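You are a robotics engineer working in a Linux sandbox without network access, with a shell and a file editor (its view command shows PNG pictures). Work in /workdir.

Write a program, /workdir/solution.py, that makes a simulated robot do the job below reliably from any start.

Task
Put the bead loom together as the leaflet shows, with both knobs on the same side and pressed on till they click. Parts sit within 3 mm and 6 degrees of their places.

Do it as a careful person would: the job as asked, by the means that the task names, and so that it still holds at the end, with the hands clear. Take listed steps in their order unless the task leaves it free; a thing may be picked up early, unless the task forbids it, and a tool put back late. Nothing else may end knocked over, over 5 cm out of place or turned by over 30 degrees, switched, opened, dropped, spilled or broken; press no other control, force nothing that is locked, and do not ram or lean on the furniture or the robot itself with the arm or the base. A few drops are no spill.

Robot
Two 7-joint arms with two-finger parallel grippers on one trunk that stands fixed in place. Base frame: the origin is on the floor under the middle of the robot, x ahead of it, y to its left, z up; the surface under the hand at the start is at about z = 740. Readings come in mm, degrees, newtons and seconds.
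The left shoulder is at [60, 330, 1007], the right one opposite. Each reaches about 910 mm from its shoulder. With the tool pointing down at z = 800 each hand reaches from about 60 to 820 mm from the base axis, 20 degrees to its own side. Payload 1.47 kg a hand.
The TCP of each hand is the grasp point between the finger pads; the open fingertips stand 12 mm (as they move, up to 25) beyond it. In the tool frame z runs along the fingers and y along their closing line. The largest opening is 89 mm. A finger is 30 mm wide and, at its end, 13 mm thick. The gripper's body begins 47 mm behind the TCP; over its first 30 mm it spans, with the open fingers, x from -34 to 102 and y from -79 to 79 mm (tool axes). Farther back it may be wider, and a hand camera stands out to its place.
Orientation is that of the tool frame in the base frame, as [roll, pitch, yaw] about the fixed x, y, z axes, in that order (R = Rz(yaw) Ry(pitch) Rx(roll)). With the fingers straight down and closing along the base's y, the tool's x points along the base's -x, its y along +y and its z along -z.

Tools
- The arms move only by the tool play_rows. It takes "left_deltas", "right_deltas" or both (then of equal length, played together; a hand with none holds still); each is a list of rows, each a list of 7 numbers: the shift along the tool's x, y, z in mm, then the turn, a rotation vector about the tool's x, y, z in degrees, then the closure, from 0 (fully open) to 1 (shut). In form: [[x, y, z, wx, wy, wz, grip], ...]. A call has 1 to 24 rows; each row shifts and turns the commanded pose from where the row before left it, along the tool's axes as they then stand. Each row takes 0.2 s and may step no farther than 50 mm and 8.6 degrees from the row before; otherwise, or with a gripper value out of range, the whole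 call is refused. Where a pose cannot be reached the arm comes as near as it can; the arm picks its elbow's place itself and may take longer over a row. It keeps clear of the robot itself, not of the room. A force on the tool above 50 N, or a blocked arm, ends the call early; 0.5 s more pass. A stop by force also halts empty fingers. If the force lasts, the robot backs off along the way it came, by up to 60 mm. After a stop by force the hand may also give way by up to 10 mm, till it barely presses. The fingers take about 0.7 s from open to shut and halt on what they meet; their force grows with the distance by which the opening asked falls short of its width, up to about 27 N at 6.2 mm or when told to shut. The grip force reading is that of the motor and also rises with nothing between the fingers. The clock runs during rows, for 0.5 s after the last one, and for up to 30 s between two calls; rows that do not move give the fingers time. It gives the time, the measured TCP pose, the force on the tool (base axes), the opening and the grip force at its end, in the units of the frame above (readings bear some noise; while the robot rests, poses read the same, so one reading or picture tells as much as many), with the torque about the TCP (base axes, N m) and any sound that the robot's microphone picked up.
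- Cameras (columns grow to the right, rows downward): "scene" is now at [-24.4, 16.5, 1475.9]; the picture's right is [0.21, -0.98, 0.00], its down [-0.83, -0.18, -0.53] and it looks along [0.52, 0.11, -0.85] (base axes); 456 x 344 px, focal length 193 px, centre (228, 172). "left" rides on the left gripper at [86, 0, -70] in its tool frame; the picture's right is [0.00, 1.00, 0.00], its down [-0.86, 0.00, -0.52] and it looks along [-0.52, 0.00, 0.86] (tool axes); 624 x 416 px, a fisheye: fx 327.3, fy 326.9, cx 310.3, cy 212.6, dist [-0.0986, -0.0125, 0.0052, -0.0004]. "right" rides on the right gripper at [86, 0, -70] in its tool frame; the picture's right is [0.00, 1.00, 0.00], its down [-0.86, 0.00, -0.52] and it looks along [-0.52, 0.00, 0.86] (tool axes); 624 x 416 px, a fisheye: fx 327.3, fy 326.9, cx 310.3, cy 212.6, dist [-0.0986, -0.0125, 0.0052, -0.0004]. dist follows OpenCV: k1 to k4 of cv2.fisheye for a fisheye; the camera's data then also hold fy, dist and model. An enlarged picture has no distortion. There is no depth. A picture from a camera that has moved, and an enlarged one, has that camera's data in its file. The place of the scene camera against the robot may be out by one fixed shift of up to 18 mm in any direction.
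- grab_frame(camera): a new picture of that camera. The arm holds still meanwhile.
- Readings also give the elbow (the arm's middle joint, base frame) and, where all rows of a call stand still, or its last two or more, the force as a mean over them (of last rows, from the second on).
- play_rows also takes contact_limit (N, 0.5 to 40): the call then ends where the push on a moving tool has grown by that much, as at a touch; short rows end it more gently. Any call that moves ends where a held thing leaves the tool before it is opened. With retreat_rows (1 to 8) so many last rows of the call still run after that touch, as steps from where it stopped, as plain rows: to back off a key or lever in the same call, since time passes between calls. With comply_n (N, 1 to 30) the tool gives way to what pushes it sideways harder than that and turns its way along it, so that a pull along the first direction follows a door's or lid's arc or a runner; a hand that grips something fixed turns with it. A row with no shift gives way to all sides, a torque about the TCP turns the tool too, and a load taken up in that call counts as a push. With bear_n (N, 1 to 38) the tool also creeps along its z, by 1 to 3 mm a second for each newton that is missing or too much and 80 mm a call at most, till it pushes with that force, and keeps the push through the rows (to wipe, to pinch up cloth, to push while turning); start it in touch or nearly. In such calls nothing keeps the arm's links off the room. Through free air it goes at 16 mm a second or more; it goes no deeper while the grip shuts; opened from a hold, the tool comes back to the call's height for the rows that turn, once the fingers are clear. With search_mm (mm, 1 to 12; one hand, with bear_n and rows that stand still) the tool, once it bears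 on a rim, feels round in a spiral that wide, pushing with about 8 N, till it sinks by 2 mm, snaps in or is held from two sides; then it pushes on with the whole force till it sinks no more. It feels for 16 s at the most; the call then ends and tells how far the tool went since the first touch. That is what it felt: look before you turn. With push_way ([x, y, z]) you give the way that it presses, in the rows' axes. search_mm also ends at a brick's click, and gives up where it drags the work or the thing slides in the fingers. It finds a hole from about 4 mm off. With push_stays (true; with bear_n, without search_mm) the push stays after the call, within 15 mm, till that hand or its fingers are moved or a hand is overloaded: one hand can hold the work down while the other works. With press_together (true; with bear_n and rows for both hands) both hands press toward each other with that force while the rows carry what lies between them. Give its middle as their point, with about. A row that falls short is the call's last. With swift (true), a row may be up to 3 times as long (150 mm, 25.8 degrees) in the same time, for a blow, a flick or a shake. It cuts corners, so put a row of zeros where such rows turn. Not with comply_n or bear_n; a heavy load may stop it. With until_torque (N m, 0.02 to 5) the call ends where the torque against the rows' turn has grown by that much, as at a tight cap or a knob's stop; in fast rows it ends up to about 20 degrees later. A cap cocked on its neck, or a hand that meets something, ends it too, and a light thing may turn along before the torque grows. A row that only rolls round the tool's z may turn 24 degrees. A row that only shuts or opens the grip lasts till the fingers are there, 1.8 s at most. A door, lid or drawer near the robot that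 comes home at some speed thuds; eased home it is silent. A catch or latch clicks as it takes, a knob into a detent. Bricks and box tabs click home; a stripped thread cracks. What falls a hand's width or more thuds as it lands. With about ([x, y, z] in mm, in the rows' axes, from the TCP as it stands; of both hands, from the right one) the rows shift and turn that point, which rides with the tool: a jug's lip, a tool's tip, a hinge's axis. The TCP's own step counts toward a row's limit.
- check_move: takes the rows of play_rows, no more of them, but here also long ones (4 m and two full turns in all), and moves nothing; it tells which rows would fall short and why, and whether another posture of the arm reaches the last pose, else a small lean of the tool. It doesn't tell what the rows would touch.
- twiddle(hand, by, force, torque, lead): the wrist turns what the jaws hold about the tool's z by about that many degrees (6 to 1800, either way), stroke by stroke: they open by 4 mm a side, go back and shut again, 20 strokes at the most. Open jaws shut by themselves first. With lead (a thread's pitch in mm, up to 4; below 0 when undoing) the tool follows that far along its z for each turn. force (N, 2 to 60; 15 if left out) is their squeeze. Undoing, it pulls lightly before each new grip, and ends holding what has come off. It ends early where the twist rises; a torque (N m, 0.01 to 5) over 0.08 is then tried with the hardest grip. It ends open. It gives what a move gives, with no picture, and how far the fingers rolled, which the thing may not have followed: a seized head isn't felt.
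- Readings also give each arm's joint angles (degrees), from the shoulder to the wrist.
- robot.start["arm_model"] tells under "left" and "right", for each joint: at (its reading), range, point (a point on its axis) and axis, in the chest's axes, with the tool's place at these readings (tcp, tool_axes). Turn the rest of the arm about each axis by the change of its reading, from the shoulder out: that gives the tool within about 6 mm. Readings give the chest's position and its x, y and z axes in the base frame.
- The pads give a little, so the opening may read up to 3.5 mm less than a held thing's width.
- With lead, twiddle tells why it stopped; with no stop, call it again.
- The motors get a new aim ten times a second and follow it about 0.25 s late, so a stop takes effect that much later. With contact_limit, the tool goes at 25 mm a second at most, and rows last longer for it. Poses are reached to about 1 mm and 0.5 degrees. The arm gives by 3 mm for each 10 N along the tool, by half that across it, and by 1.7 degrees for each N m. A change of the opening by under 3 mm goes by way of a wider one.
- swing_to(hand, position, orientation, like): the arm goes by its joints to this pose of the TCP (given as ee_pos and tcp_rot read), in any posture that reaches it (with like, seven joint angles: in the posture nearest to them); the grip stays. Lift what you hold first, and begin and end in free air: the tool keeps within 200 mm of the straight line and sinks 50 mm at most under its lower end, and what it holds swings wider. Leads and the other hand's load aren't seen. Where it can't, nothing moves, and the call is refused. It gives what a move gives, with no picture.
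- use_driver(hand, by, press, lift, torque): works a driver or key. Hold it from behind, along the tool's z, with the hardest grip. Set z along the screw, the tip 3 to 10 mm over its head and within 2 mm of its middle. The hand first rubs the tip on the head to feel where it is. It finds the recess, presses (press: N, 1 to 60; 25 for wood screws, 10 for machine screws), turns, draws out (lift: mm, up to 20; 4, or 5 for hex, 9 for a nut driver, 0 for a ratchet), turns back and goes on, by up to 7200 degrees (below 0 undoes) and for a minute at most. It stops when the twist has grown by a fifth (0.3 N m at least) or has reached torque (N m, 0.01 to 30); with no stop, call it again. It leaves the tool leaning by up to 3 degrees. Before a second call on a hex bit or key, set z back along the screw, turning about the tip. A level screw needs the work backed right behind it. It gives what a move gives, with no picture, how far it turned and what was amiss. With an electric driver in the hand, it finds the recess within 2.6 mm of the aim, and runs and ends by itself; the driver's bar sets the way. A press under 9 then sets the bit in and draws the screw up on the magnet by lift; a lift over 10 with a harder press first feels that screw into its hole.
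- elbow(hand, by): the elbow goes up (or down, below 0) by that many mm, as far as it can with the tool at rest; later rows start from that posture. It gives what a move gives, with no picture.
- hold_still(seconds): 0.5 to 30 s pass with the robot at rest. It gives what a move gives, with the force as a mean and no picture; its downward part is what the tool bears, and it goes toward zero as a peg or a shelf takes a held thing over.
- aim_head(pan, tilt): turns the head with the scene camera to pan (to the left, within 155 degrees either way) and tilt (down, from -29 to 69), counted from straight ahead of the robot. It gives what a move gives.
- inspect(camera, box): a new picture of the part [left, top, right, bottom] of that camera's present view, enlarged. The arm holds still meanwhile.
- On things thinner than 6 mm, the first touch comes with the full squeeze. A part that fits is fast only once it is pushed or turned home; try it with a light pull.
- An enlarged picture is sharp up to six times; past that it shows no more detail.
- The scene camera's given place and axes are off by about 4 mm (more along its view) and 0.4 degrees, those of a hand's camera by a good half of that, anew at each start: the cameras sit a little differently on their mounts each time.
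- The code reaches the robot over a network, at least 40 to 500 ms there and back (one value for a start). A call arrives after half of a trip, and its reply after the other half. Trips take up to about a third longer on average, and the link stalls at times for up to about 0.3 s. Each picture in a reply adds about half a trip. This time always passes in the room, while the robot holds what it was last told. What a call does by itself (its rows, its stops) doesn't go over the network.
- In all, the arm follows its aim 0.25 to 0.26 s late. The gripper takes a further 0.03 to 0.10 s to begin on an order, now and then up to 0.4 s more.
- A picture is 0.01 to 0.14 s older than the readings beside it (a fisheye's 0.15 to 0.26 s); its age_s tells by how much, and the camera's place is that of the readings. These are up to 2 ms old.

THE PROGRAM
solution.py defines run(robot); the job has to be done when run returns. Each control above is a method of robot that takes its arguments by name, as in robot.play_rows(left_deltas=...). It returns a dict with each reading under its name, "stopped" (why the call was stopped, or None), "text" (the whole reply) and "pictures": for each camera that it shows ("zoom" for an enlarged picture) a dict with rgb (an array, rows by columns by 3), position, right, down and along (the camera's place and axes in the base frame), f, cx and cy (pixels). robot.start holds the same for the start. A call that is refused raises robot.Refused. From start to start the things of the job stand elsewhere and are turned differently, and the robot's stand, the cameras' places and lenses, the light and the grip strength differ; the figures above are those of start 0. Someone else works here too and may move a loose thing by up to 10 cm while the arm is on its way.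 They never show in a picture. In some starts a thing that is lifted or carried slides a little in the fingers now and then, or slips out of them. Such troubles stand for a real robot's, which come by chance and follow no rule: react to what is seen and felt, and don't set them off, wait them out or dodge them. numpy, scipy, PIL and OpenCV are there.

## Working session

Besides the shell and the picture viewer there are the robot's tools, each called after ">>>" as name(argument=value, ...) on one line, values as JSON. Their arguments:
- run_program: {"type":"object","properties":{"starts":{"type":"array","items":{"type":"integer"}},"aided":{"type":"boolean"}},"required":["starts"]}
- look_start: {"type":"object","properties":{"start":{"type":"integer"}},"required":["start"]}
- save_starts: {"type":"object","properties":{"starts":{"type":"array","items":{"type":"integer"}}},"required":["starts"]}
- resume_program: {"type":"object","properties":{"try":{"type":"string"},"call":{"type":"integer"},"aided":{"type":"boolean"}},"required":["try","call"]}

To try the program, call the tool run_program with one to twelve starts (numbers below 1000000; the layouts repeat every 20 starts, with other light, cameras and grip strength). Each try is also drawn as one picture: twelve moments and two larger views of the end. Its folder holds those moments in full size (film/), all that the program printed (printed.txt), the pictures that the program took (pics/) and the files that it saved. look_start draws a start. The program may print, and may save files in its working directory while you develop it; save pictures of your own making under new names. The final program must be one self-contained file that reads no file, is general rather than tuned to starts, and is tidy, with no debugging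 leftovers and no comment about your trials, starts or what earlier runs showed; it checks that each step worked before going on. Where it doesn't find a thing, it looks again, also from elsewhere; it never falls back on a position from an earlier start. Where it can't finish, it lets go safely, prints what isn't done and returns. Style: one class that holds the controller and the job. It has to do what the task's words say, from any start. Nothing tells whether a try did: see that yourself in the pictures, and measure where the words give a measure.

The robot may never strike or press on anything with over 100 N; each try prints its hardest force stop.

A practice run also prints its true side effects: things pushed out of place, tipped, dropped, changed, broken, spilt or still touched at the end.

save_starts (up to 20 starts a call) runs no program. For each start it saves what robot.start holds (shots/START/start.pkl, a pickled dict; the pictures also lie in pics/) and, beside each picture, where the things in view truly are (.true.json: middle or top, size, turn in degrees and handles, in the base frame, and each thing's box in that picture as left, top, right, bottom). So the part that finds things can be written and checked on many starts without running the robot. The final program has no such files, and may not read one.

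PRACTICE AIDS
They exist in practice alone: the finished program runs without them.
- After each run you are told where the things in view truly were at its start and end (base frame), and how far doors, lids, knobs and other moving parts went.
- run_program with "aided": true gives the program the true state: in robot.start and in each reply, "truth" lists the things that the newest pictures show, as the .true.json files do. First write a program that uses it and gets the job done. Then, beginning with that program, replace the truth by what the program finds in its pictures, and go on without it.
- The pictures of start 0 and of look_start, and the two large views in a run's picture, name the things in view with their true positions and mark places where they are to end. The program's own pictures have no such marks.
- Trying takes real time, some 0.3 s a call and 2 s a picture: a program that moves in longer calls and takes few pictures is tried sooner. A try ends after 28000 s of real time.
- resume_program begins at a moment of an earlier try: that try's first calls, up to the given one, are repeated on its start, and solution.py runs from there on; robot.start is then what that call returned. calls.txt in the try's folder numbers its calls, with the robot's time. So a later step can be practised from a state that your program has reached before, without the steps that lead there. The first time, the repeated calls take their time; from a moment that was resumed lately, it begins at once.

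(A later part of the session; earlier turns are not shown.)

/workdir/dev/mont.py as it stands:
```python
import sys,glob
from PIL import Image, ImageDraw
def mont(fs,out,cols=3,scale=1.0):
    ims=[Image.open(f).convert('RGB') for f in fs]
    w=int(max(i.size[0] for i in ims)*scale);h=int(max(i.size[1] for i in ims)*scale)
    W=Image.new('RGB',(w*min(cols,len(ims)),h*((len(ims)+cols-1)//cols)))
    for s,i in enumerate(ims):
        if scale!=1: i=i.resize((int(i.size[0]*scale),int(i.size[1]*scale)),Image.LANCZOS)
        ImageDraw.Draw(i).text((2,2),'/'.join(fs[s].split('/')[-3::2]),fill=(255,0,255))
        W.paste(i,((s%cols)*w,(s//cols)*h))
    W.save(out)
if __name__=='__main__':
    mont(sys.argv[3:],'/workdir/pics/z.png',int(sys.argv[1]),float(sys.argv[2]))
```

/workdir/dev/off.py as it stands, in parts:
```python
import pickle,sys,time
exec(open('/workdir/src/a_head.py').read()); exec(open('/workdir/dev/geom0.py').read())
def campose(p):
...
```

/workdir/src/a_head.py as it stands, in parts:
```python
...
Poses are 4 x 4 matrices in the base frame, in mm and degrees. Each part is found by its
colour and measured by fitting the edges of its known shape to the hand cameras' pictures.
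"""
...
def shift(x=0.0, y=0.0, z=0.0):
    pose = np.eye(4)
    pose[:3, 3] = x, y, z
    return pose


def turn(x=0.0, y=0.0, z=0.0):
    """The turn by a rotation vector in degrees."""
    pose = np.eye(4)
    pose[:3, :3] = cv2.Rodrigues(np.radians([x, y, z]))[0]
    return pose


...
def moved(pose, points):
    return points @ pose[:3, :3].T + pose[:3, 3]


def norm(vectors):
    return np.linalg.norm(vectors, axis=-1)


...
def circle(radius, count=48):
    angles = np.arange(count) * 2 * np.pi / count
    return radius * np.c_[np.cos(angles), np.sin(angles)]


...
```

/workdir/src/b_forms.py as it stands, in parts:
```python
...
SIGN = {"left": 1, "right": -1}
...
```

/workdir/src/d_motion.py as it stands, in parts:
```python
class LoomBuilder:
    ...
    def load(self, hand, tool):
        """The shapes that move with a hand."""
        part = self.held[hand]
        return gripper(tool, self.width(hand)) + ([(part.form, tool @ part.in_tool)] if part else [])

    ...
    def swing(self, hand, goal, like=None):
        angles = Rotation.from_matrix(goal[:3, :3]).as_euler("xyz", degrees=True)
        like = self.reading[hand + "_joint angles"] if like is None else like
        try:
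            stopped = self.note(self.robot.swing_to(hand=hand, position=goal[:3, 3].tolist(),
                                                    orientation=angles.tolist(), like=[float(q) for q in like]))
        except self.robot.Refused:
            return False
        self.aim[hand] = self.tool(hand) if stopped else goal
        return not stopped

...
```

>>> run_program(starts=[0,1,2,3,4,5,6,7,8,9])

```text
start 0: the program ran to its end; ended at 41 s after 22 calls; force stops 0; side effects: none; picture: runs/014_start0/film.png
truly, at the start (base frame, mm): loom board middle [376.0, 11.0, 747.0], turned -113.0 degrees; loom side middle [565.0, 76.0, 778.0], turned -93.0 degrees; warp roller middle [479.0, -200.0, 761.0], turned -93.0 degrees; warp comb middle [537.0, 277.0, 755.0], turned 25.0 degrees; loom side middle [625.0, 73.0, 778.0], turned -93.0 degrees; warp roller middle [476.0, -260.0, 761.0], turned -93.0 degrees; warp comb middle [551.0, 388.0, 755.0], turned -135.0 degrees; sealed bead pot middle [377.0, 364.0, 757.0], turned 39.0 degrees; roller knob middle [514.0, -44.0, 749.0], turned 174.0 degrees; roller knob middle [611.0, -210.0, 749.0], turned 148.0 degrees; roller cradle middle [483.0, -229.0, 751.0], turned -93.0 degrees; side rest middle [595.0, 75.0, 752.0], turned -93.0 degrees
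truly, at the end (base frame, mm): loom board middle [376.0, 11.0, 747.0], turned -113.0 degrees; loom side middle [565.0, 76.0, 778.0], turned -93.0 degrees; warp roller middle [479.0, -200.0, 761.0], turned -93.0 degrees; warp comb middle [537.0, 277.0, 755.0], turned 25.0 degrees; loom side middle [625.0, 73.0, 778.0], turned -93.0 degrees; warp roller middle [476.0, -260.0, 761.0], turned -93.0 degrees; warp comb middle [551.0, 388.0, 755.0], turned -135.0 degrees; sealed bead pot middle [377.0, 364.0, 757.0], turned 39.0 degrees; roller knob middle [514.0, -44.0, 749.0], turned 174.0 degrees; roller knob middle [611.0, -210.0, 749.0], turned 148.0 degrees; roller cradle middle [483.0, -229.0, 751.0], turned -93.0 degrees
True
left [60, -39, -69, 113, -5, 86, -92] 8.4 0.38
True
right [17, -11, -42, 112, 21, 90, -117] 15.4 0.38
True
left [32, -4, 2, 113, -18, 51, 44] 21.2 0.13
[19, -27, -33, 130, -15, 74, -7]
True
right [1, -5, 32, 113, -15, 50, 42] 34.0 0.13
[-10, -23, -9, 130, -4, 72, -18]

start 1: the program ran to its end; ended at 40 s after 22 calls; force stops 0; side effects: none; picture: runs/014_start1/film.png
truly, at the start (base frame, mm): loom board middle [467.0, -75.0, 747.0], turned -87.0 degrees; loom side middle [571.0, -59.0, 778.0], turned -90.0 degrees; warp roller middle [531.0, -284.0, 761.0], turned -95.0 degrees; warp comb middle [639.0, 215.0, 755.0], turned 121.0 degrees; loom side middle [631.0, -59.0, 778.0], turned -90.0 degrees; warp roller middle [526.0, -344.0, 761.0], turned -95.0 degrees; warp comb middle [462.0, 153.0, 755.0], turned -69.0 degrees; sealed bead pot middle [423.0, 282.0, 757.0], turned 8.0 degrees; roller knob middle [364.0, 9.0, 749.0], turned -145.0 degrees; roller knob middle [506.0, -467.0, 749.0], turned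 -36.0 degrees; roller cradle middle [534.0, -313.0, 751.0], turned -95.0 degrees; side rest middle [601.0, -59.0, 752.0], turned -90.0 degrees
truly, at the end (base frame, mm): loom board middle [467.0, -75.0, 747.0], turned -87.0 degrees; loom side middle [571.0, -59.0, 778.0], turned -90.0 degrees; warp roller middle [531.0, -284.0, 761.0], turned -95.0 degrees; warp comb middle [639.0, 215.0, 755.0], turned 121.0 degrees; loom side middle [631.0, -59.0, 778.0], turned -90.0 degrees; warp roller middle [526.0, -344.0, 761.0], turned -95.0 degrees; warp comb middle [462.0, 153.0, 755.0], turned -69.0 degrees; sealed bead pot middle [423.0, 282.0, 757.0], turned 8.0 degrees; roller knob middle [364.0, 9.0, 749.0], turned -145.0 degrees; roller knob middle [506.0, -467.0, 749.0], turned -36.0 degrees; roller cradle middle [534.0, -313.0, 751.0], turned -95.0 degrees
True
left [17, -11, -42, 112, 21, 90, -117] 8.3 0.37
True
right [55, -32, -68, 113, 2, 85, -98] 14.9 0.38
True
left [1, -5, 32, 113, -15, 50, 41] 20.4 0.13
[-10, -23, -9, 130, -4, 72, -18]
True
right [26, -4, 8, 113, -18, 50, 44] 32.7 0.13
[13, -26, -29, 130, -12, 74, -9]

start 2: the program ran to its end; ended at 42 s after 22 calls; force stops 0; side effects: none; picture: runs/014_start2/film.png
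truly, at the start (base frame, mm): loom board middle [367.0, 3.0, 747.0], turned -100.0 degrees; loom side middle [524.0, 18.0, 778.0], turned -84.0 degrees; warp roller middle [532.0, -237.0, 761.0], turned -88.0 degrees; warp comb middle [462.0, 240.0, 755.0], turned 0.0 degrees; loom side middle [583.0, 24.0, 778.0], turned -84.0 degrees; warp roller middle [535.0, -297.0, 761.0], turned -88.0 degrees; warp comb middle [521.0, 259.0, 755.0], turned -3.0 degrees; sealed bead pot middle [502.0, 381.0, 757.0], turned 7.0 degrees; roller knob middle [427.0, -188.0, 749.0], turned 52.0 degrees; roller knob middle [319.0, -215.0, 749.0], turned 125.0 degrees; roller cradle middle [539.0, -266.0, 751.0], turned -88.0 degrees; side rest middle [553.0, 21.0, 752.0], turned -84.0 degrees; loom leaflet middle [733.0, 92.0, 873.0], turned -91.0 degrees
truly, at the end (base frame, mm): loom board middle [367.0, 3.0, 747.0], turned -100.0 degrees; loom side middle [524.0, 18.0, 778.0], turned -84.0 degrees; warp roller middle [532.0, -237.0, 761.0], turned -88.0 degrees; warp comb middle [462.0, 240.0, 755.0], turned 0.0 degrees; loom side middle [583.0, 24.0, 778.0], turned -84.0 degrees; warp roller middle [535.0, -297.0, 761.0], turned -88.0 degrees; warp comb middle [521.0, 259.0, 755.0], turned -3.0 degrees; sealed bead pot middle [502.0, 381.0, 757.0], turned 7.0 degrees; roller knob middle [427.0, -188.0, 749.0], turned 52.0 degrees; roller knob middle [319.0, -215.0, 749.0], turned 125.0 degrees; roller cradle middle [539.0, -266.0, 751.0], turned -88.0 degrees
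True
left [13, -10, -39, 112, 21, 90, -117] 9.2 0.38
True
right [-119, 42, 112, 113, -7, 85, -90] 16.1 0.38
True
left [-2, -5, 35, 113, -15, 50, 41] 21.8 0.13
[-12, -22, -8, 130, -3, 72, -18]
True
right [-116, 5, 152, 113, -22, 51, 46] 34.5 0.13
[-134, 41, 129, 128, -31, 82, 8]

start 3: the program ran to its end; ended at 40 s after 22 calls; force stops 0; side effects: none; picture: runs/014_start3/film.png
truly, at the start (base frame, mm): loom board middle [430.0, 103.0, 747.0], turned -82.0 degrees; loom side middle [544.0, 4.0, 778.0], turned -91.0 degrees; warp roller middle [533.0, -175.0, 761.0], turned -92.0 degrees; warp comb middle [552.0, 242.0, 755.0], turned -148.0 degrees; loom side middle [604.0, 3.0, 778.0], turned -91.0 degrees; warp roller middle [531.0, -235.0, 761.0], turned -92.0 degrees; warp comb middle [747.0, 250.0, 755.0], turned 77.0 degrees; sealed bead pot middle [609.0, 428.0, 757.0], turned 149.0 degrees; roller knob middle [398.0, -285.0, 749.0], turned -102.0 degrees; roller knob middle [537.0, -289.0, 749.0], turned 86.0 degrees; roller cradle middle [537.0, -204.0, 751.0], turned -92.0 degrees; side rest middle [574.0, 3.0, 752.0], turned -91.0 degrees
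truly, at the end (base frame, mm): loom board middle [430.0, 103.0, 747.0], turned -82.0 degrees; loom side middle [544.0, 4.0, 778.0], turned -91.0 degrees; warp roller middle [533.0, -175.0, 761.0], turned -92.0 degrees; warp comb middle [552.0, 242.0, 755.0], turned -148.0 degrees; loom side middle [604.0, 3.0, 778.0], turned -91.0 degrees; warp roller middle [531.0, -235.0, 761.0], turned -92.0 degrees; warp comb middle [747.0, 250.0, 755.0], turned 77.0 degrees; sealed bead pot middle [609.0, 428.0, 757.0], turned 149.0 degrees; roller knob middle [398.0, -285.0, 749.0], turned -102.0 degrees; roller knob middle [537.0, -289.0, 749.0], turned 86.0 degrees; roller cradle middle [537.0, -204.0, 751.0], turned -92.0 degrees
True
left [48, -24, -65, 113, 8, 86, -104] 8.5 0.38
True
right [54, -30, -68, 113, 4, 86, -100] 15.1 0.38
True
left [20, -4, 14, 113, -17, 50, 43] 20.8 0.13
[7, -24, -24, 129, -10, 73, -12]
True
right [24, -4, 10, 113, -18, 50, 44] 33.0 0.13
[10, -25, -26, 130, -11, 74, -10]

start 4: the program ran to its end; ended at 45 s after 23 calls; force stops 0; side effects: none; picture: runs/014_start4/film.png
truly, at the start (base frame, mm): loom board middle [301.0, -201.0, 747.0], turned -82.0 degrees; loom side middle [443.0, -51.0, 778.0], turned -87.0 degrees; warp roller middle [528.0, -314.0, 761.0], turned -118.0 degrees; warp comb middle [299.0, 261.0, 755.0], turned 74.0 degrees; loom side middle [503.0, -48.0, 778.0], turned -87.0 degrees; warp roller middle [500.0, -367.0, 761.0], turned -118.0 degrees; warp comb middle [251.0, 135.0, 755.0], turned -18.0 degrees; sealed bead pot middle [327.0, 34.0, 757.0], turned 92.0 degrees; roller knob middle [365.0, -502.0, 749.0], turned 76.0 degrees; roller knob middle [249.0, -474.0, 749.0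], turned 79.0 degrees; side rest middle [473.0, -50.0, 752.0], turned -87.0 degrees; loom leaflet middle [737.0, -43.0, 873.0], turned -81.0 degrees; roller cradle middle [519.0, -342.0, 751.0], turned -118.0 degrees
truly, at the end (base frame, mm): loom board middle [301.0, -201.0, 747.0], turned -82.0 degrees; loom side middle [443.0, -51.0, 778.0], turned -87.0 degrees; warp roller middle [528.0, -314.0, 761.0], turned -118.0 degrees; warp comb middle [299.0, 261.0, 755.0], turned 74.0 degrees; loom side middle [503.0, -48.0, 778.0], turned -87.0 degrees; warp roller middle [500.0, -367.0, 761.0], turned -118.0 degrees; warp comb middle [251.0, 135.0, 755.0], turned -18.0 degrees; sealed bead pot middle [327.0, 34.0, 757.0], turned 92.0 degrees; roller knob middle [365.0, -502.0, 749.0], turned 76.0 degrees; roller knob middle [249.0, -474.0, 749.0], turned 79.0 degrees; roller cradle middle [519.0, -342.0, 751.0], turned -118.0 degrees
True
left [-19, -8, -10, 112, 26, 92, -122] 8.1 0.38
True
right [11, -10, -38, 112, 22, 90, -118] 21.0 0.37
True
left [-46, -19, 73, 114, 7, 49, 26] 26.4 0.13
[-40, -23, 16, 130, 7, 72, -27]
True
right [-3, -5, 36, 113, -15, 50, 42] 38.1 0.13
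[-13, -22, -7, 130, -2, 72, -19]

start 5: the program ran to its end; ended at 38 s after 22 calls; force stops 0; side effects: none; picture: runs/014_start5/film.png
truly, at the start (base frame, mm): loom board middle [480.0, -50.0, 747.0], turned -90.0 degrees; loom side middle [632.0, 38.0, 778.0], turned -99.0 degrees; warp roller middle [577.0, -289.0, 761.0], turned -63.0 degrees; warp comb middle [569.0, 195.0, 755.0], turned -11.0 degrees; loom side middle [691.0, 28.0, 778.0], turned -99.0 degrees; warp roller middle [605.0, -342.0, 761.0], turned -63.0 degrees; warp comb middle [396.0, 46.0, 755.0], turned -171.0 degrees; sealed bead pot middle [484.0, 232.0, 757.0], turned 151.0 degrees; roller knob middle [454.0, -242.0, 749.0], turned -93.0 degrees; roller knob middle [384.0, -353.0, 749.0], turned 160.0 degrees; roller cradle middle [596.0, -312.0, 751.0], turned -63.0 degrees; side rest middle [661.0, 33.0, 752.0], turned -99.0 degrees
truly, at the end (base frame, mm): loom board middle [480.0, -50.0, 747.0], turned -90.0 degrees; loom side middle [632.0, 38.0, 778.0], turned -99.0 degrees; warp roller middle [577.0, -289.0, 761.0], turned -63.0 degrees; warp comb middle [569.0, 195.0, 755.0], turned -11.0 degrees; loom side middle [691.0, 28.0, 778.0], turned -99.0 degrees; warp roller middle [605.0, -342.0, 761.0], turned -63.0 degrees; warp comb middle [396.0, 46.0, 755.0], turned -171.0 degrees; sealed bead pot middle [484.0, 232.0, 757.0], turned 151.0 degrees; roller knob middle [454.0, -242.0, 749.0], turned -93.0 degrees; roller knob middle [384.0, -353.0, 749.0], turned 160.0 degrees; roller cradle middle [596.0, -312.0, 751.0], turned -63.0 degrees
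True
left [18, -11, -44, 112, 21, 90, -117] 8.2 0.38
True
right [48, -25, -65, 113, 8, 86, -104] 14.5 0.37
True
left [2, -4, 32, 113, -16, 50, 42] 19.9 0.13
[-10, -22, -10, 130, -4, 72, -18]
True
right [21, -4, 13, 113, -17, 50, 43] 31.7 0.13
[7, -24, -24, 130, -10, 73, -12]

start 6: the program ran to its end; ended at 40 s after 22 calls; force stops 0; side effects: none; picture: runs/014_start6/film.png
truly, at the start (base frame, mm): loom board middle [495.0, 3.0, 747.0], turned -77.0 degrees; loom side middle [621.0, -48.0, 778.0], turned -88.0 degrees; warp roller middle [522.0, -306.0, 761.0], turned -104.0 degrees; warp comb middle [483.0, 371.0, 755.0], turned -38.0 degrees; loom side middle [681.0, -46.0, 778.0], turned -88.0 degrees; warp roller middle [507.0, -364.0, 761.0], turned -104.0 degrees; warp comb middle [546.0, 269.0, 755.0], turned -123.0 degrees; sealed bead pot middle [410.0, 238.0, 757.0], turned -100.0 degrees; roller knob middle [474.0, -231.0, 749.0], turned -133.0 degrees; roller knob middle [626.0, -287.0, 749.0], turned 53.0 degrees; roller cradle middle [520.0, -335.0, 751.0], turned -104.0 degrees; side rest middle [651.0, -47.0, 752.0], turned -88.0 degrees
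truly, at the end (base frame, mm): loom board middle [495.0, 3.0, 747.0], turned -77.0 degrees; loom side middle [621.0, -48.0, 778.0], turned -88.0 degrees; warp roller middle [522.0, -306.0, 761.0], turned -104.0 degrees; warp comb middle [483.0, 371.0, 755.0], turned -38.0 degrees; loom side middle [681.0, -46.0, 778.0], turned -88.0 degrees; warp roller middle [507.0, -364.0, 761.0], turned -104.0 degrees; warp comb middle [546.0, 269.0, 755.0], turned -123.0 degrees; sealed bead pot middle [410.0, 238.0, 757.0], turned -100.0 degrees; roller knob middle [474.0, -231.0, 749.0], turned -133.0 degrees; roller knob middle [626.0, -287.0, 749.0], turned 53.0 degrees; roller cradle middle [520.0, -335.0, 751.0], turned -104.0 degrees
True
left [13, -10, -39, 112, 22, 90, -118] 8.6 0.38
True
right [53, -30, -67, 113, 3, 85, -100] 15.2 0.38
True
left [-2, -5, 35, 114, -15, 49, 41] 20.9 0.13
[-13, -22, -7, 130, -3, 72, -18]
True
right [25, -4, 9, 113, -18, 50, 43] 33.2 0.13
[11, -25, -27, 130, -11, 73, -10]

start 7: the program ran to its end; ended at 41 s after 22 calls; force stops 0; side effects: none; picture: runs/014_start7/film.png
truly, at the start (base frame, mm): loom board middle [271.0, -20.0, 747.0], turned -88.0 degrees; loom side middle [436.0, -102.0, 778.0], turned -92.0 degrees; warp roller middle [388.0, -319.0, 761.0], turned -88.0 degrees; warp comb middle [347.0, 227.0, 755.0], turned -29.0 degrees; loom side middle [496.0, -104.0, 778.0], turned -92.0 degrees; warp roller middle [389.0, -379.0, 761.0], turned -88.0 degrees; warp comb middle [338.0, 360.0, 755.0], turned 134.0 degrees; sealed bead pot middle [435.0, 178.0, 757.0], turned -96.0 degrees; roller knob middle [367.0, -230.0, 749.0], turned 28.0 degrees; roller knob middle [379.0, -152.0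, 749.0], turned 75.0 degrees; loom leaflet middle [713.0, 23.0, 873.0], turned -101.0 degrees; side rest middle [466.0, -103.0, 752.0], turned -92.0 degrees; roller cradle middle [394.0, -348.0, 751.0], turned -88.0 degrees
truly, at the end (base frame, mm): loom board middle [271.0, -20.0, 747.0], turned -88.0 degrees; loom side middle [436.0, -102.0, 778.0], turned -92.0 degrees; warp roller middle [388.0, -319.0, 761.0], turned -88.0 degrees; warp comb middle [347.0, 227.0, 755.0], turned -29.0 degrees; loom side middle [496.0, -104.0, 778.0], turned -92.0 degrees; warp roller middle [389.0, -379.0, 761.0], turned -88.0 degrees; warp comb middle [338.0, 360.0, 755.0], turned 134.0 degrees; sealed bead pot middle [435.0, 178.0, 757.0], turned -96.0 degrees; roller knob middle [367.0, -230.0, 749.0], turned 28.0 degrees; roller knob middle [379.0, -152.0, 749.0], turned 75.0 degrees; roller cradle middle [394.0, -348.0, 751.0], turned -88.0 degrees
True
left [-1, -9, -27, 112, 24, 91, -120] 8.7 0.38
True
right [55, -33, -67, 113, 1, 85, -97] 15.7 0.37
True
left [-16, -6, 48, 113, -12, 50, 39] 21.5 0.13
[-23, -22, 2, 130, 1, 72, -22]
True
right [27, -4, 8, 113, -18, 50, 44] 34.1 0.13
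[14, -27, -29, 130, -13, 74, -9]

start 8: the program ran to its end; ended at 49 s after 22 calls; force stops 0; side effects: none; picture: runs/014_start8/film.png
truly, at the start (base frame, mm): loom board middle [460.0, 14.0, 747.0], turned -97.0 degrees; loom side middle [600.0, 77.0, 778.0], turned -94.0 degrees; warp roller middle [600.0, -267.0, 761.0], turned -129.0 degrees; warp comb middle [367.0, 161.0, 755.0], turned 179.0 degrees; loom side middle [660.0, 73.0, 778.0], turned -94.0 degrees; warp roller middle [562.0, -314.0, 761.0], turned -129.0 degrees; warp comb middle [460.0, 269.0, 755.0], turned -110.0 degrees; sealed bead pot middle [594.0, 283.0, 757.0], turned -134.0 degrees; roller knob middle [332.0, -218.0, 749.0], turned -142.0 degrees; roller knob middle [346.0, 8.0, 749.0], turned 14.0 degrees; side rest middle [630.0, 75.0, 752.0], turned -94.0 degrees; roller cradle middle [586.0, -294.0, 751.0], turned -129.0 degrees; loom leaflet middle [805.0, 39.0, 873.0], turned -88.0 degrees
truly, at the end (base frame, mm): loom board middle [460.0, 14.0, 747.0], turned -97.0 degrees; loom side middle [600.0, 77.0, 778.0], turned -94.0 degrees; warp roller middle [600.0, -267.0, 761.0], turned -129.0 degrees; warp comb middle [367.0, 161.0, 755.0], turned 179.0 degrees; loom side middle [660.0, 73.0, 778.0], turned -94.0 degrees; warp roller middle [562.0, -314.0, 761.0], turned -129.0 degrees; warp comb middle [460.0, 269.0, 755.0], turned -110.0 degrees; sealed bead pot middle [594.0, 283.0, 757.0], turned -134.0 degrees; roller knob middle [332.0, -218.0, 749.0], turned -142.0 degrees; roller knob middle [346.0, 8.0, 749.0], turned 14.0 degrees; roller cradle middle [586.0, -294.0, 751.0], turned -129.0 degrees
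True
left [12, -10, -38, 112, 22, 90, -118] 10.0 0.38
True
right [54, -31, -67, 113, 2, 85, -99] 18.4 0.38
True
left [-3, -5, 36, 113, -15, 50, 42] 25.2 0.13
[-13, -22, -7, 130, -3, 72, -18]
True
right [25, -4, 9, 113, -18, 51, 44] 39.8 0.13
[13, -26, -28, 130, -12, 73, -10]

start 9: the program ran to its end; ended at 45 s after 22 calls; force stops 0; side effects: none; picture: runs/014_start9/film.png
truly, at the start (base frame, mm): loom board middle [456.0, -55.0, 747.0], turned 104.0 degrees; loom side middle [587.0, -77.0, 778.0], turned -83.0 degrees; warp roller middle [580.0, -283.0, 761.0], turned -91.0 degrees; warp comb middle [632.0, 241.0, 755.0], turned -41.0 degrees; loom side middle [647.0, -70.0, 778.0], turned -83.0 degrees; warp roller middle [579.0, -343.0, 761.0], turned -91.0 degrees; warp comb middle [488.0, 255.0, 755.0], turned -1.0 degrees; sealed bead pot middle [669.0, 116.0, 757.0], turned 151.0 degrees; roller knob middle [582.0, -399.0, 749.0], turned 0.0 degrees; roller knob middle [409.0, -398.0, 749.0], turned 90.0 degrees; side rest middle [617.0, -73.0, 752.0], turned -83.0 degrees; roller cradle middle [585.0, -312.0, 751.0], turned -91.0 degrees
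truly, at the end (base frame, mm): loom board middle [456.0, -55.0, 747.0], turned 104.0 degrees; loom side middle [587.0, -77.0, 778.0], turned -83.0 degrees; warp roller middle [580.0, -283.0, 761.0], turned -91.0 degrees; warp comb middle [632.0, 241.0, 755.0], turned -41.0 degrees; loom side middle [647.0, -70.0, 778.0], turned -83.0 degrees; warp roller middle [579.0, -343.0, 761.0], turned -91.0 degrees; warp comb middle [488.0, 255.0, 755.0], turned -1.0 degrees; sealed bead pot middle [669.0, 116.0, 757.0], turned 151.0 degrees; roller knob middle [582.0, -399.0, 749.0], turned 0.0 degrees; roller knob middle [409.0, -398.0, 749.0], turned 90.0 degrees; roller cradle middle [585.0, -312.0, 751.0], turned -91.0 degrees
True
left [-1, -8, -27, 112, 24, 91, -120] 9.3 0.38
True
right [54, -32, -67, 114, 2, 85, -98] 16.8 0.38
True
left [-16, -7, 48, 114, -12, 49, 39] 23.1 0.13
[-23, -22, 2, 130, 1, 72, -22]
True
right [26, -4, 9, 113, -18, 50, 44] 36.9 0.13
[12, -25, -27, 130, -12, 73, -10]
```

```bash
cd /workdir; ls runs/014_start2 runs/014_start2/film runs/014_start2/pics; cat runs/014_start2/calls.txt | cut -c1-200 | head -30; python3 dev/mont.py 4 0.75 $(for s in 0 4 9 7; do ls runs/014_start$s/pics/*.png | tail -4; done)
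```

```text
runs/014_start2:
calls.txt
film
film.png
log.pkl
pics
printed.txt
solution.py

runs/014_start2/film:
00_0s.png
01_8s.png
02_8s.png
03_15s.png
04_22s.png
05_22s.png
06_28s.png
07_28s.png
08_35s.png
09_41s.png
10_41s.png
11_42s.png

runs/014_start2/pics:
000_left.json
000_left.png
000_right.json
000_right.png
000_scene.json
000_scene.png
007_left.json
007_left.png
012_right.json
012_right.png
016_left.json
016_left.png
024_right.json
024_right.png
1 0.8 s play_rows
2 2.5 s play_rows
3 2.7 s check_move
4 8.2 s play_rows
5 9.2 s play_rows
6 9.3 s grab_frame
7 9.6 s check_move
8 15.2 s play_rows
9 16.1 s play_rows
10 16.2 s grab_frame
11 16.6 s check_move
12 21.8 s play_rows
13 22.1 s grab_frame
14 22.4 s check_move
15 27.9 s play_rows
16 29.0 s play_rows
17 29.2 s check_move
18 34.5 s play_rows
19 34.7 s grab_frame
20 35.0 s check_move
21 40.5 s play_rows
22 41.6 s play_rows
```

View /workdir/pics/z.png

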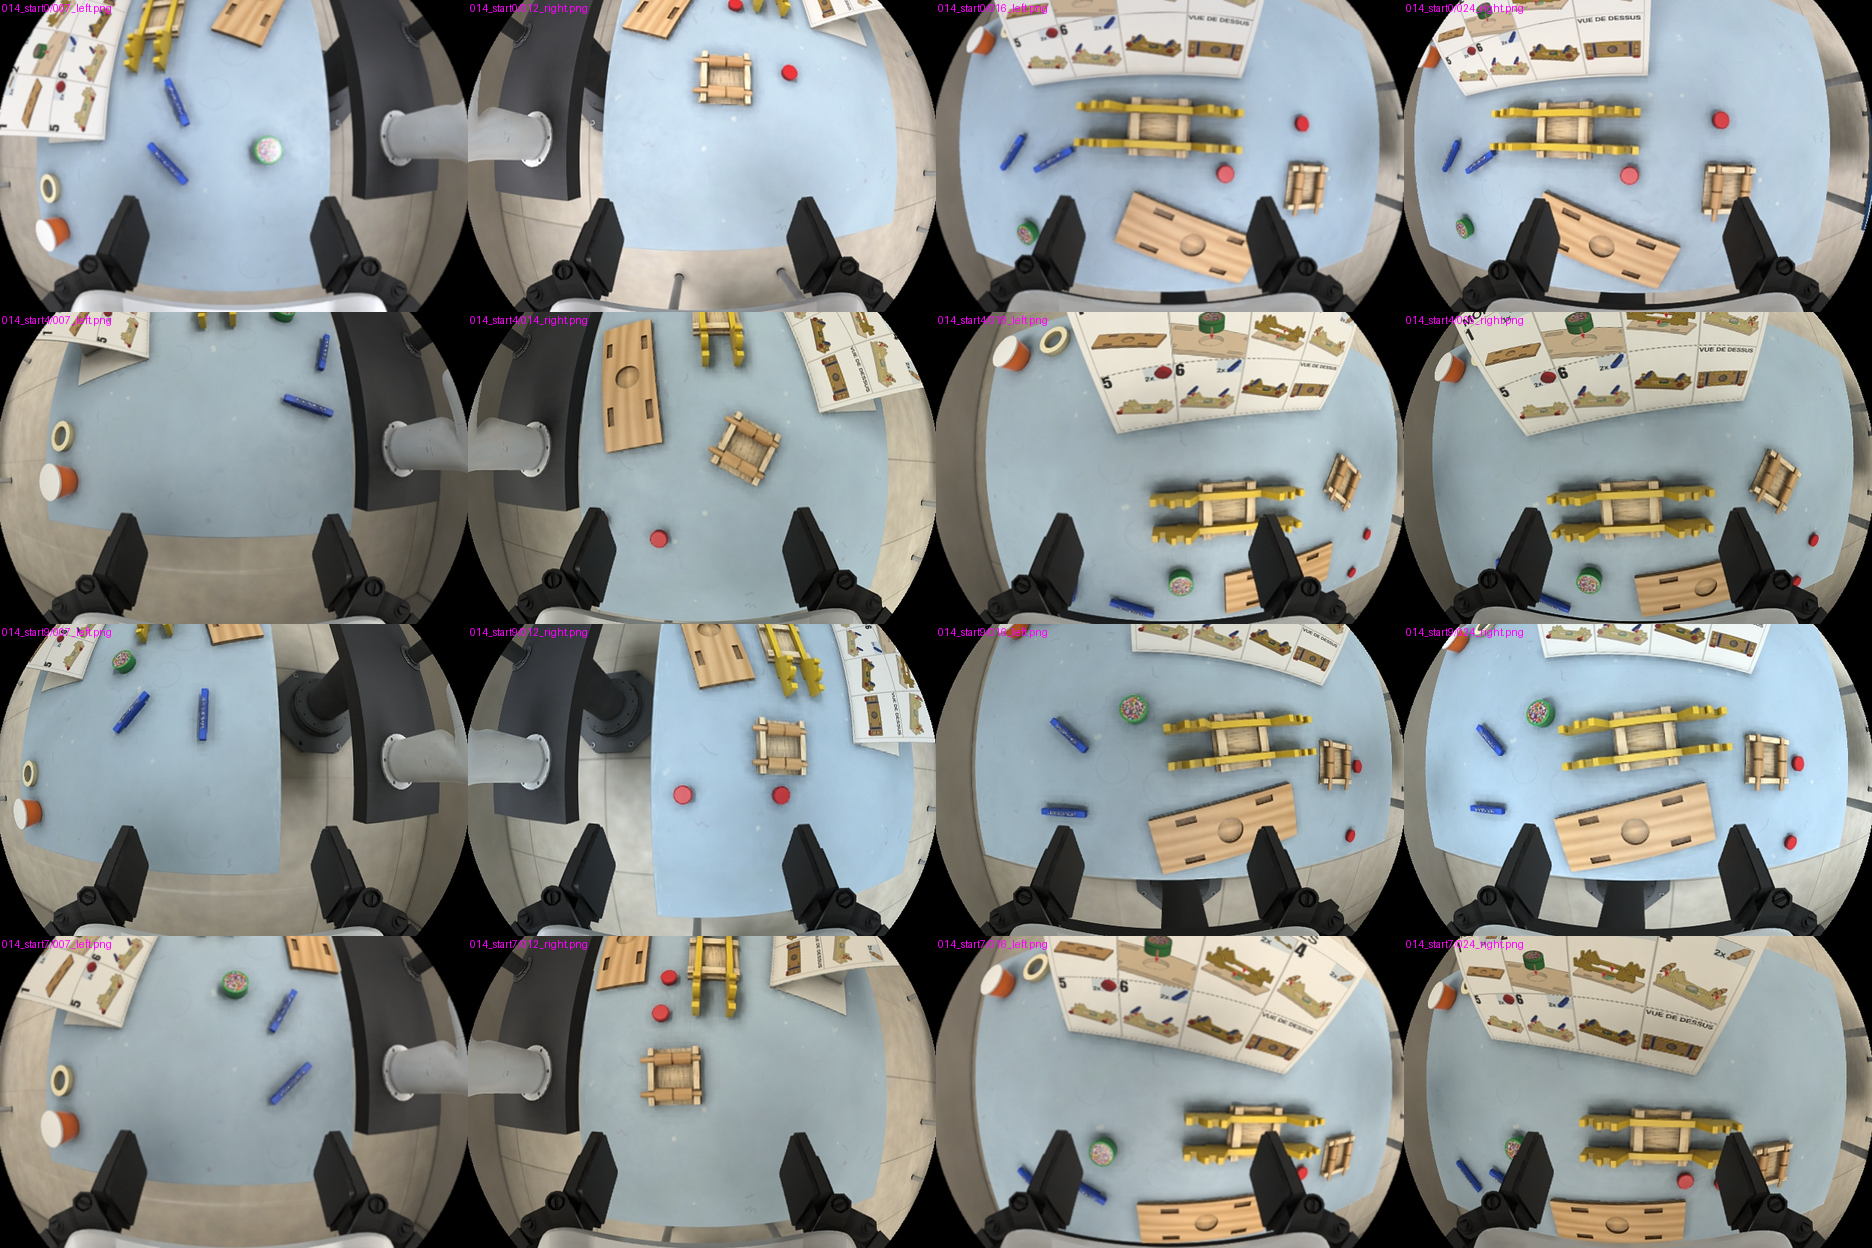

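```bash
cd /workdir; cat > dev/truth.py <<'E'
KIND={'loom board':'board','loom side':'side','warp roller':'roller','warp comb':'comb','sealed bead pot':'pot','roller knob':'knob','roller cradle':'cradle','side rest':'rest','loom leaflet':'leaflet'}
def true_pose(t):
    k=KIND[t['name']]; c=t.get('centre') or t.get('middle'); yaw=t['yaw']+{'comb':90,'roller':-90,'cradle':-90}.get(k,0)
    z={'side':750.5,'roller':761}.get(k,740)
    return k,shift(c[0],c[1],z)@turn(z=yaw)@shift(-5.5 if k=='roller' else 0)
def layout(i):
    import re
    txt=open('/workdir/truth_all.txt').read().split('--- ')[1+i%20].splitlines()[1:]
    out=[]
    for l in txt:
        m=re.match(r'\s*([a-z ]+) (\[.*?\]) (\[.*?\]) (\S+)',l)
        if m: out.append(true_pose(dict(name=m[1],centre=eval(m[2]),yaw=float(m[4]))))
    return out
E
cat > dev/col.py <<'E'
import pickle,glob
exec(open('src/a_head.py').read()+open('src/b_forms.py').read()+open('dev/truth.py').read())
def proj(p,P):
    L=(P-p['position'])@np.array([p['right'],p['down'],p['along']]).T; f=L[:,:2]/np.maximum(L[:,2:],1); r=norm(f)[:,None]; a=np.arctan(r)
    return f/r*a*np.polyval(np.r_[p['dist'][::-1],1],a*a)*(p['f'],p['fy'])+(p['cx']-.5,p['cy']-.5)
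PTS={'board':[(x,y,14) for x in(-120,-40,40,120) for y in(-15,15,45,-45)],'side':[(x,0,z) for x in(-105,-85,85,105) for z in(20,35)],'comb':[(x,0,20) for x in(-42,-36,36,42)],'knob':[(x,y,14) for x in(-6,6) for y in(-6,6)],'pot':[(x,y,28) for x,y in circle(22.5,12)],'roller':[(x,0,3) for x in(-20,-10,10,20)],'cradle':[(x,y,20) for x in(-39,39) for y in(-10,0,10)],'leaflet':[(x,-97*(1-z/265),z) for x in(-180,-60,60,180) for z in(25,100)]}
import matplotlib; matplotlib.use('Agg'); import matplotlib.pyplot as plt
fig,ax=plt.subplots(1,2,figsize=(18,9)); C=dict(board='orange',side='gold',comb='b',knob='r',pot='g',roller='brown',cradle='m',leaflet='k',table='c')
for i in range(20):
    s=pickle.load(open(f'shots/{i}/start.pkl','rb')); P=[s['pictures'][h] for h in SIGN]
    for f in glob.glob(f'runs/014_start{i}/log.pkl'): P+=[l['pic'] for l in pickle.load(open(f,'rb'))[2:]]
    for p in P:
        im=cv2.GaussianBlur(p['rgb'].astype(np.float32),(0,0),.7)+4
        def samp(W):
            uv=np.round(proj(p,W)).astype(int); uv=uv[(uv>5).all(1)&(uv<(618,410)).all(1)]; c=im[uv[:,1],uv[:,0]]; c=c[c.max(1)>70]
            return np.c_[np.log(c[:,0]/c[:,1]),np.log(c[:,2]/c[:,1])]
        t=samp(np.array([(x,y,740.) for x in range(350,650,40) for y in range(-400,400,50)])); t0=np.median(t,0)
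        for a,o in zip(ax,(0,t0)): a.plot(*(t-o).T[:,::4],'.',ms=1.5,c='c')
        ax[0].plot(*t0,'+',c='teal')
        for k,T in layout(i):
            if k in PTS:
                if k=='leaflet' and T[0,1]<0: T=T@turn(z=180)
                c=samp(moved(T,np.array(PTS[k],float)))
                for a,o in zip(ax,(0,t0)): a.plot(*(c-o).T,'.',ms=2,c=C[k])
for a in ax: a.grid(); a.set_xlim(-1.5,2); a.set_ylim(-2,1.5)
plt.tight_layout(); plt.savefig('pics/z.png',dpi=90)
E
python3 dev/col.py
```

```text
Traceback (most recent call last):
  File "/workdir/dev/col.py", line 7, in <module>
    import matplotlib; matplotlib.use('Agg'); import matplotlib.pyplot as plt
    ^^^^^^^^^^^^^^^^^
ModuleNotFoundError: No module named 'matplotlib'
```

View /workdir/pics/z.png

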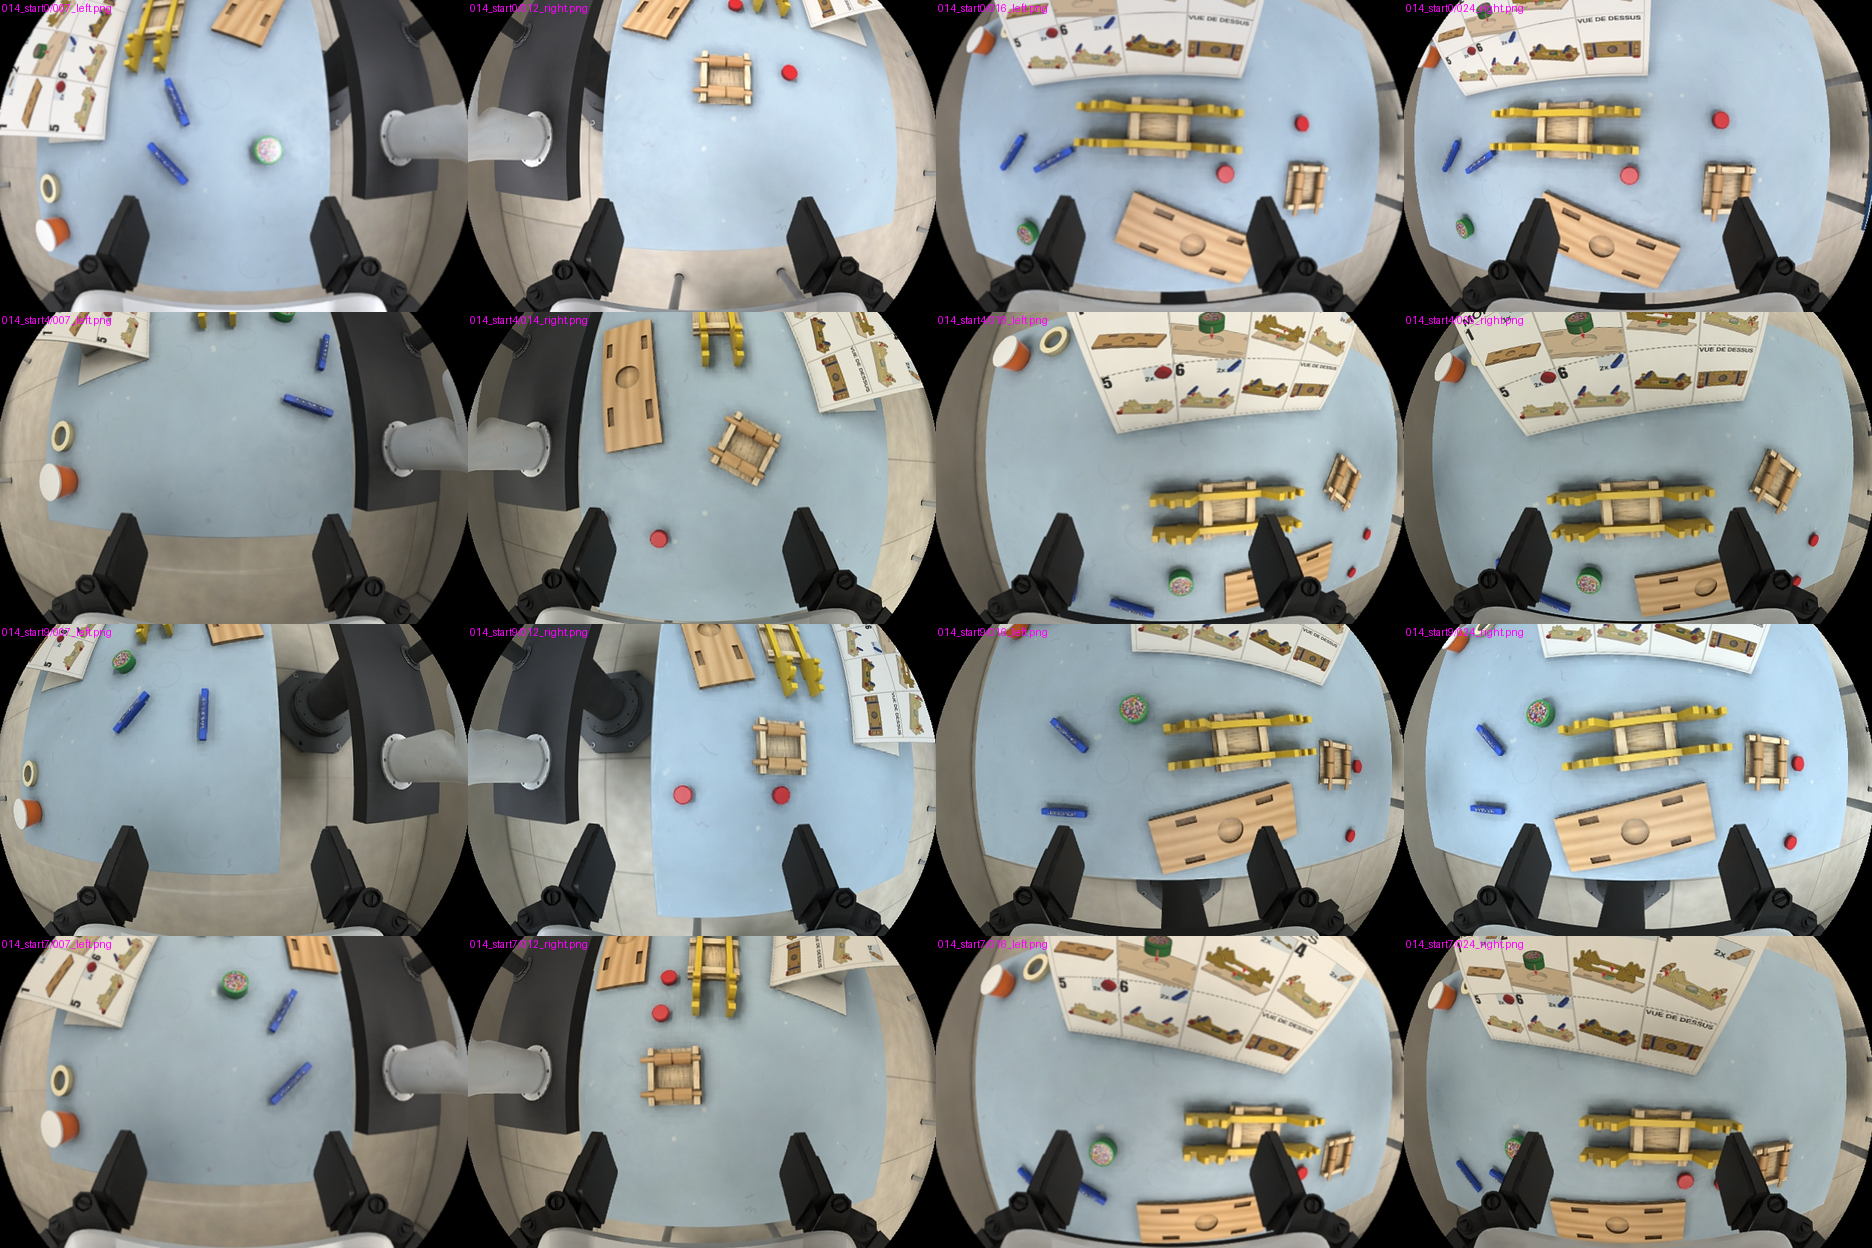

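```bash
cd /workdir; python3 - <<'E'
s=open('dev/col.py').read()
s=s.replace("import matplotlib; matplotlib.use('Agg'); import matplotlib.pyplot as plt\n","")
s=s.replace("fig,ax=plt.subplots(1,2,figsize=(18,9)); C=dict(board='orange',side='gold',comb='b',knob='r',pot='g',roller='brown',cradle='m',leaflet='k',table='c')",
"""ax=[np.full((700,700,3),255,np.uint8) for _ in range(2)]; C=dict(board=(0,140,255),side=(0,210,210),comb=(255,0,0),knob=(0,0,255),pot=(0,160,0),roller=(0,60,120),cradle=(255,0,255),leaflet=(0,0,0),table=(220,220,0))
for a in ax:
    for g in range(0,700,100): a[g]=200; a[:,g]=200; cv2.putText(a,str((g-300)/200),(g,695),0,.4,(0,0,0)); cv2.putText(a,str((300-g)/200),(0,g),0,.4,(0,0,0))
def plot(a,c,col):
    q=np.clip(np.round(c*(200,-200)+300).astype(int),0,699); a[q[:,1],q[:,0]]=col""")
s=s.replace("a.plot(*(t-o).T[:,::4],'.',ms=1.5,c='c')","plot(a,t-o,C['table'])").replace("        ax[0].plot(*t0,'+',c='teal')\n","        T0.append(t0)\n").replace("a.plot(*(c-o).T,'.',ms=2,c=C[k])","plot(a,c-o,C[k])").replace("for i in range(20):","T0=[]\nfor i in range(20):")
s=s[:s.index("for a in ax: a.grid")]+"cv2.imwrite('pics/z.png',np.hstack(ax)); print(np.percentile(T0,[0,5,50,95,100],axis=0).round(2))\n"
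open('dev/col.py','w').write(s)
E
python3 dev/col.py
```

```text
[[-0.26 -0.04]
 [-0.16 -0.03]
 [-0.09  0.04]
 [-0.04  0.11]
 [-0.    0.15]]
```

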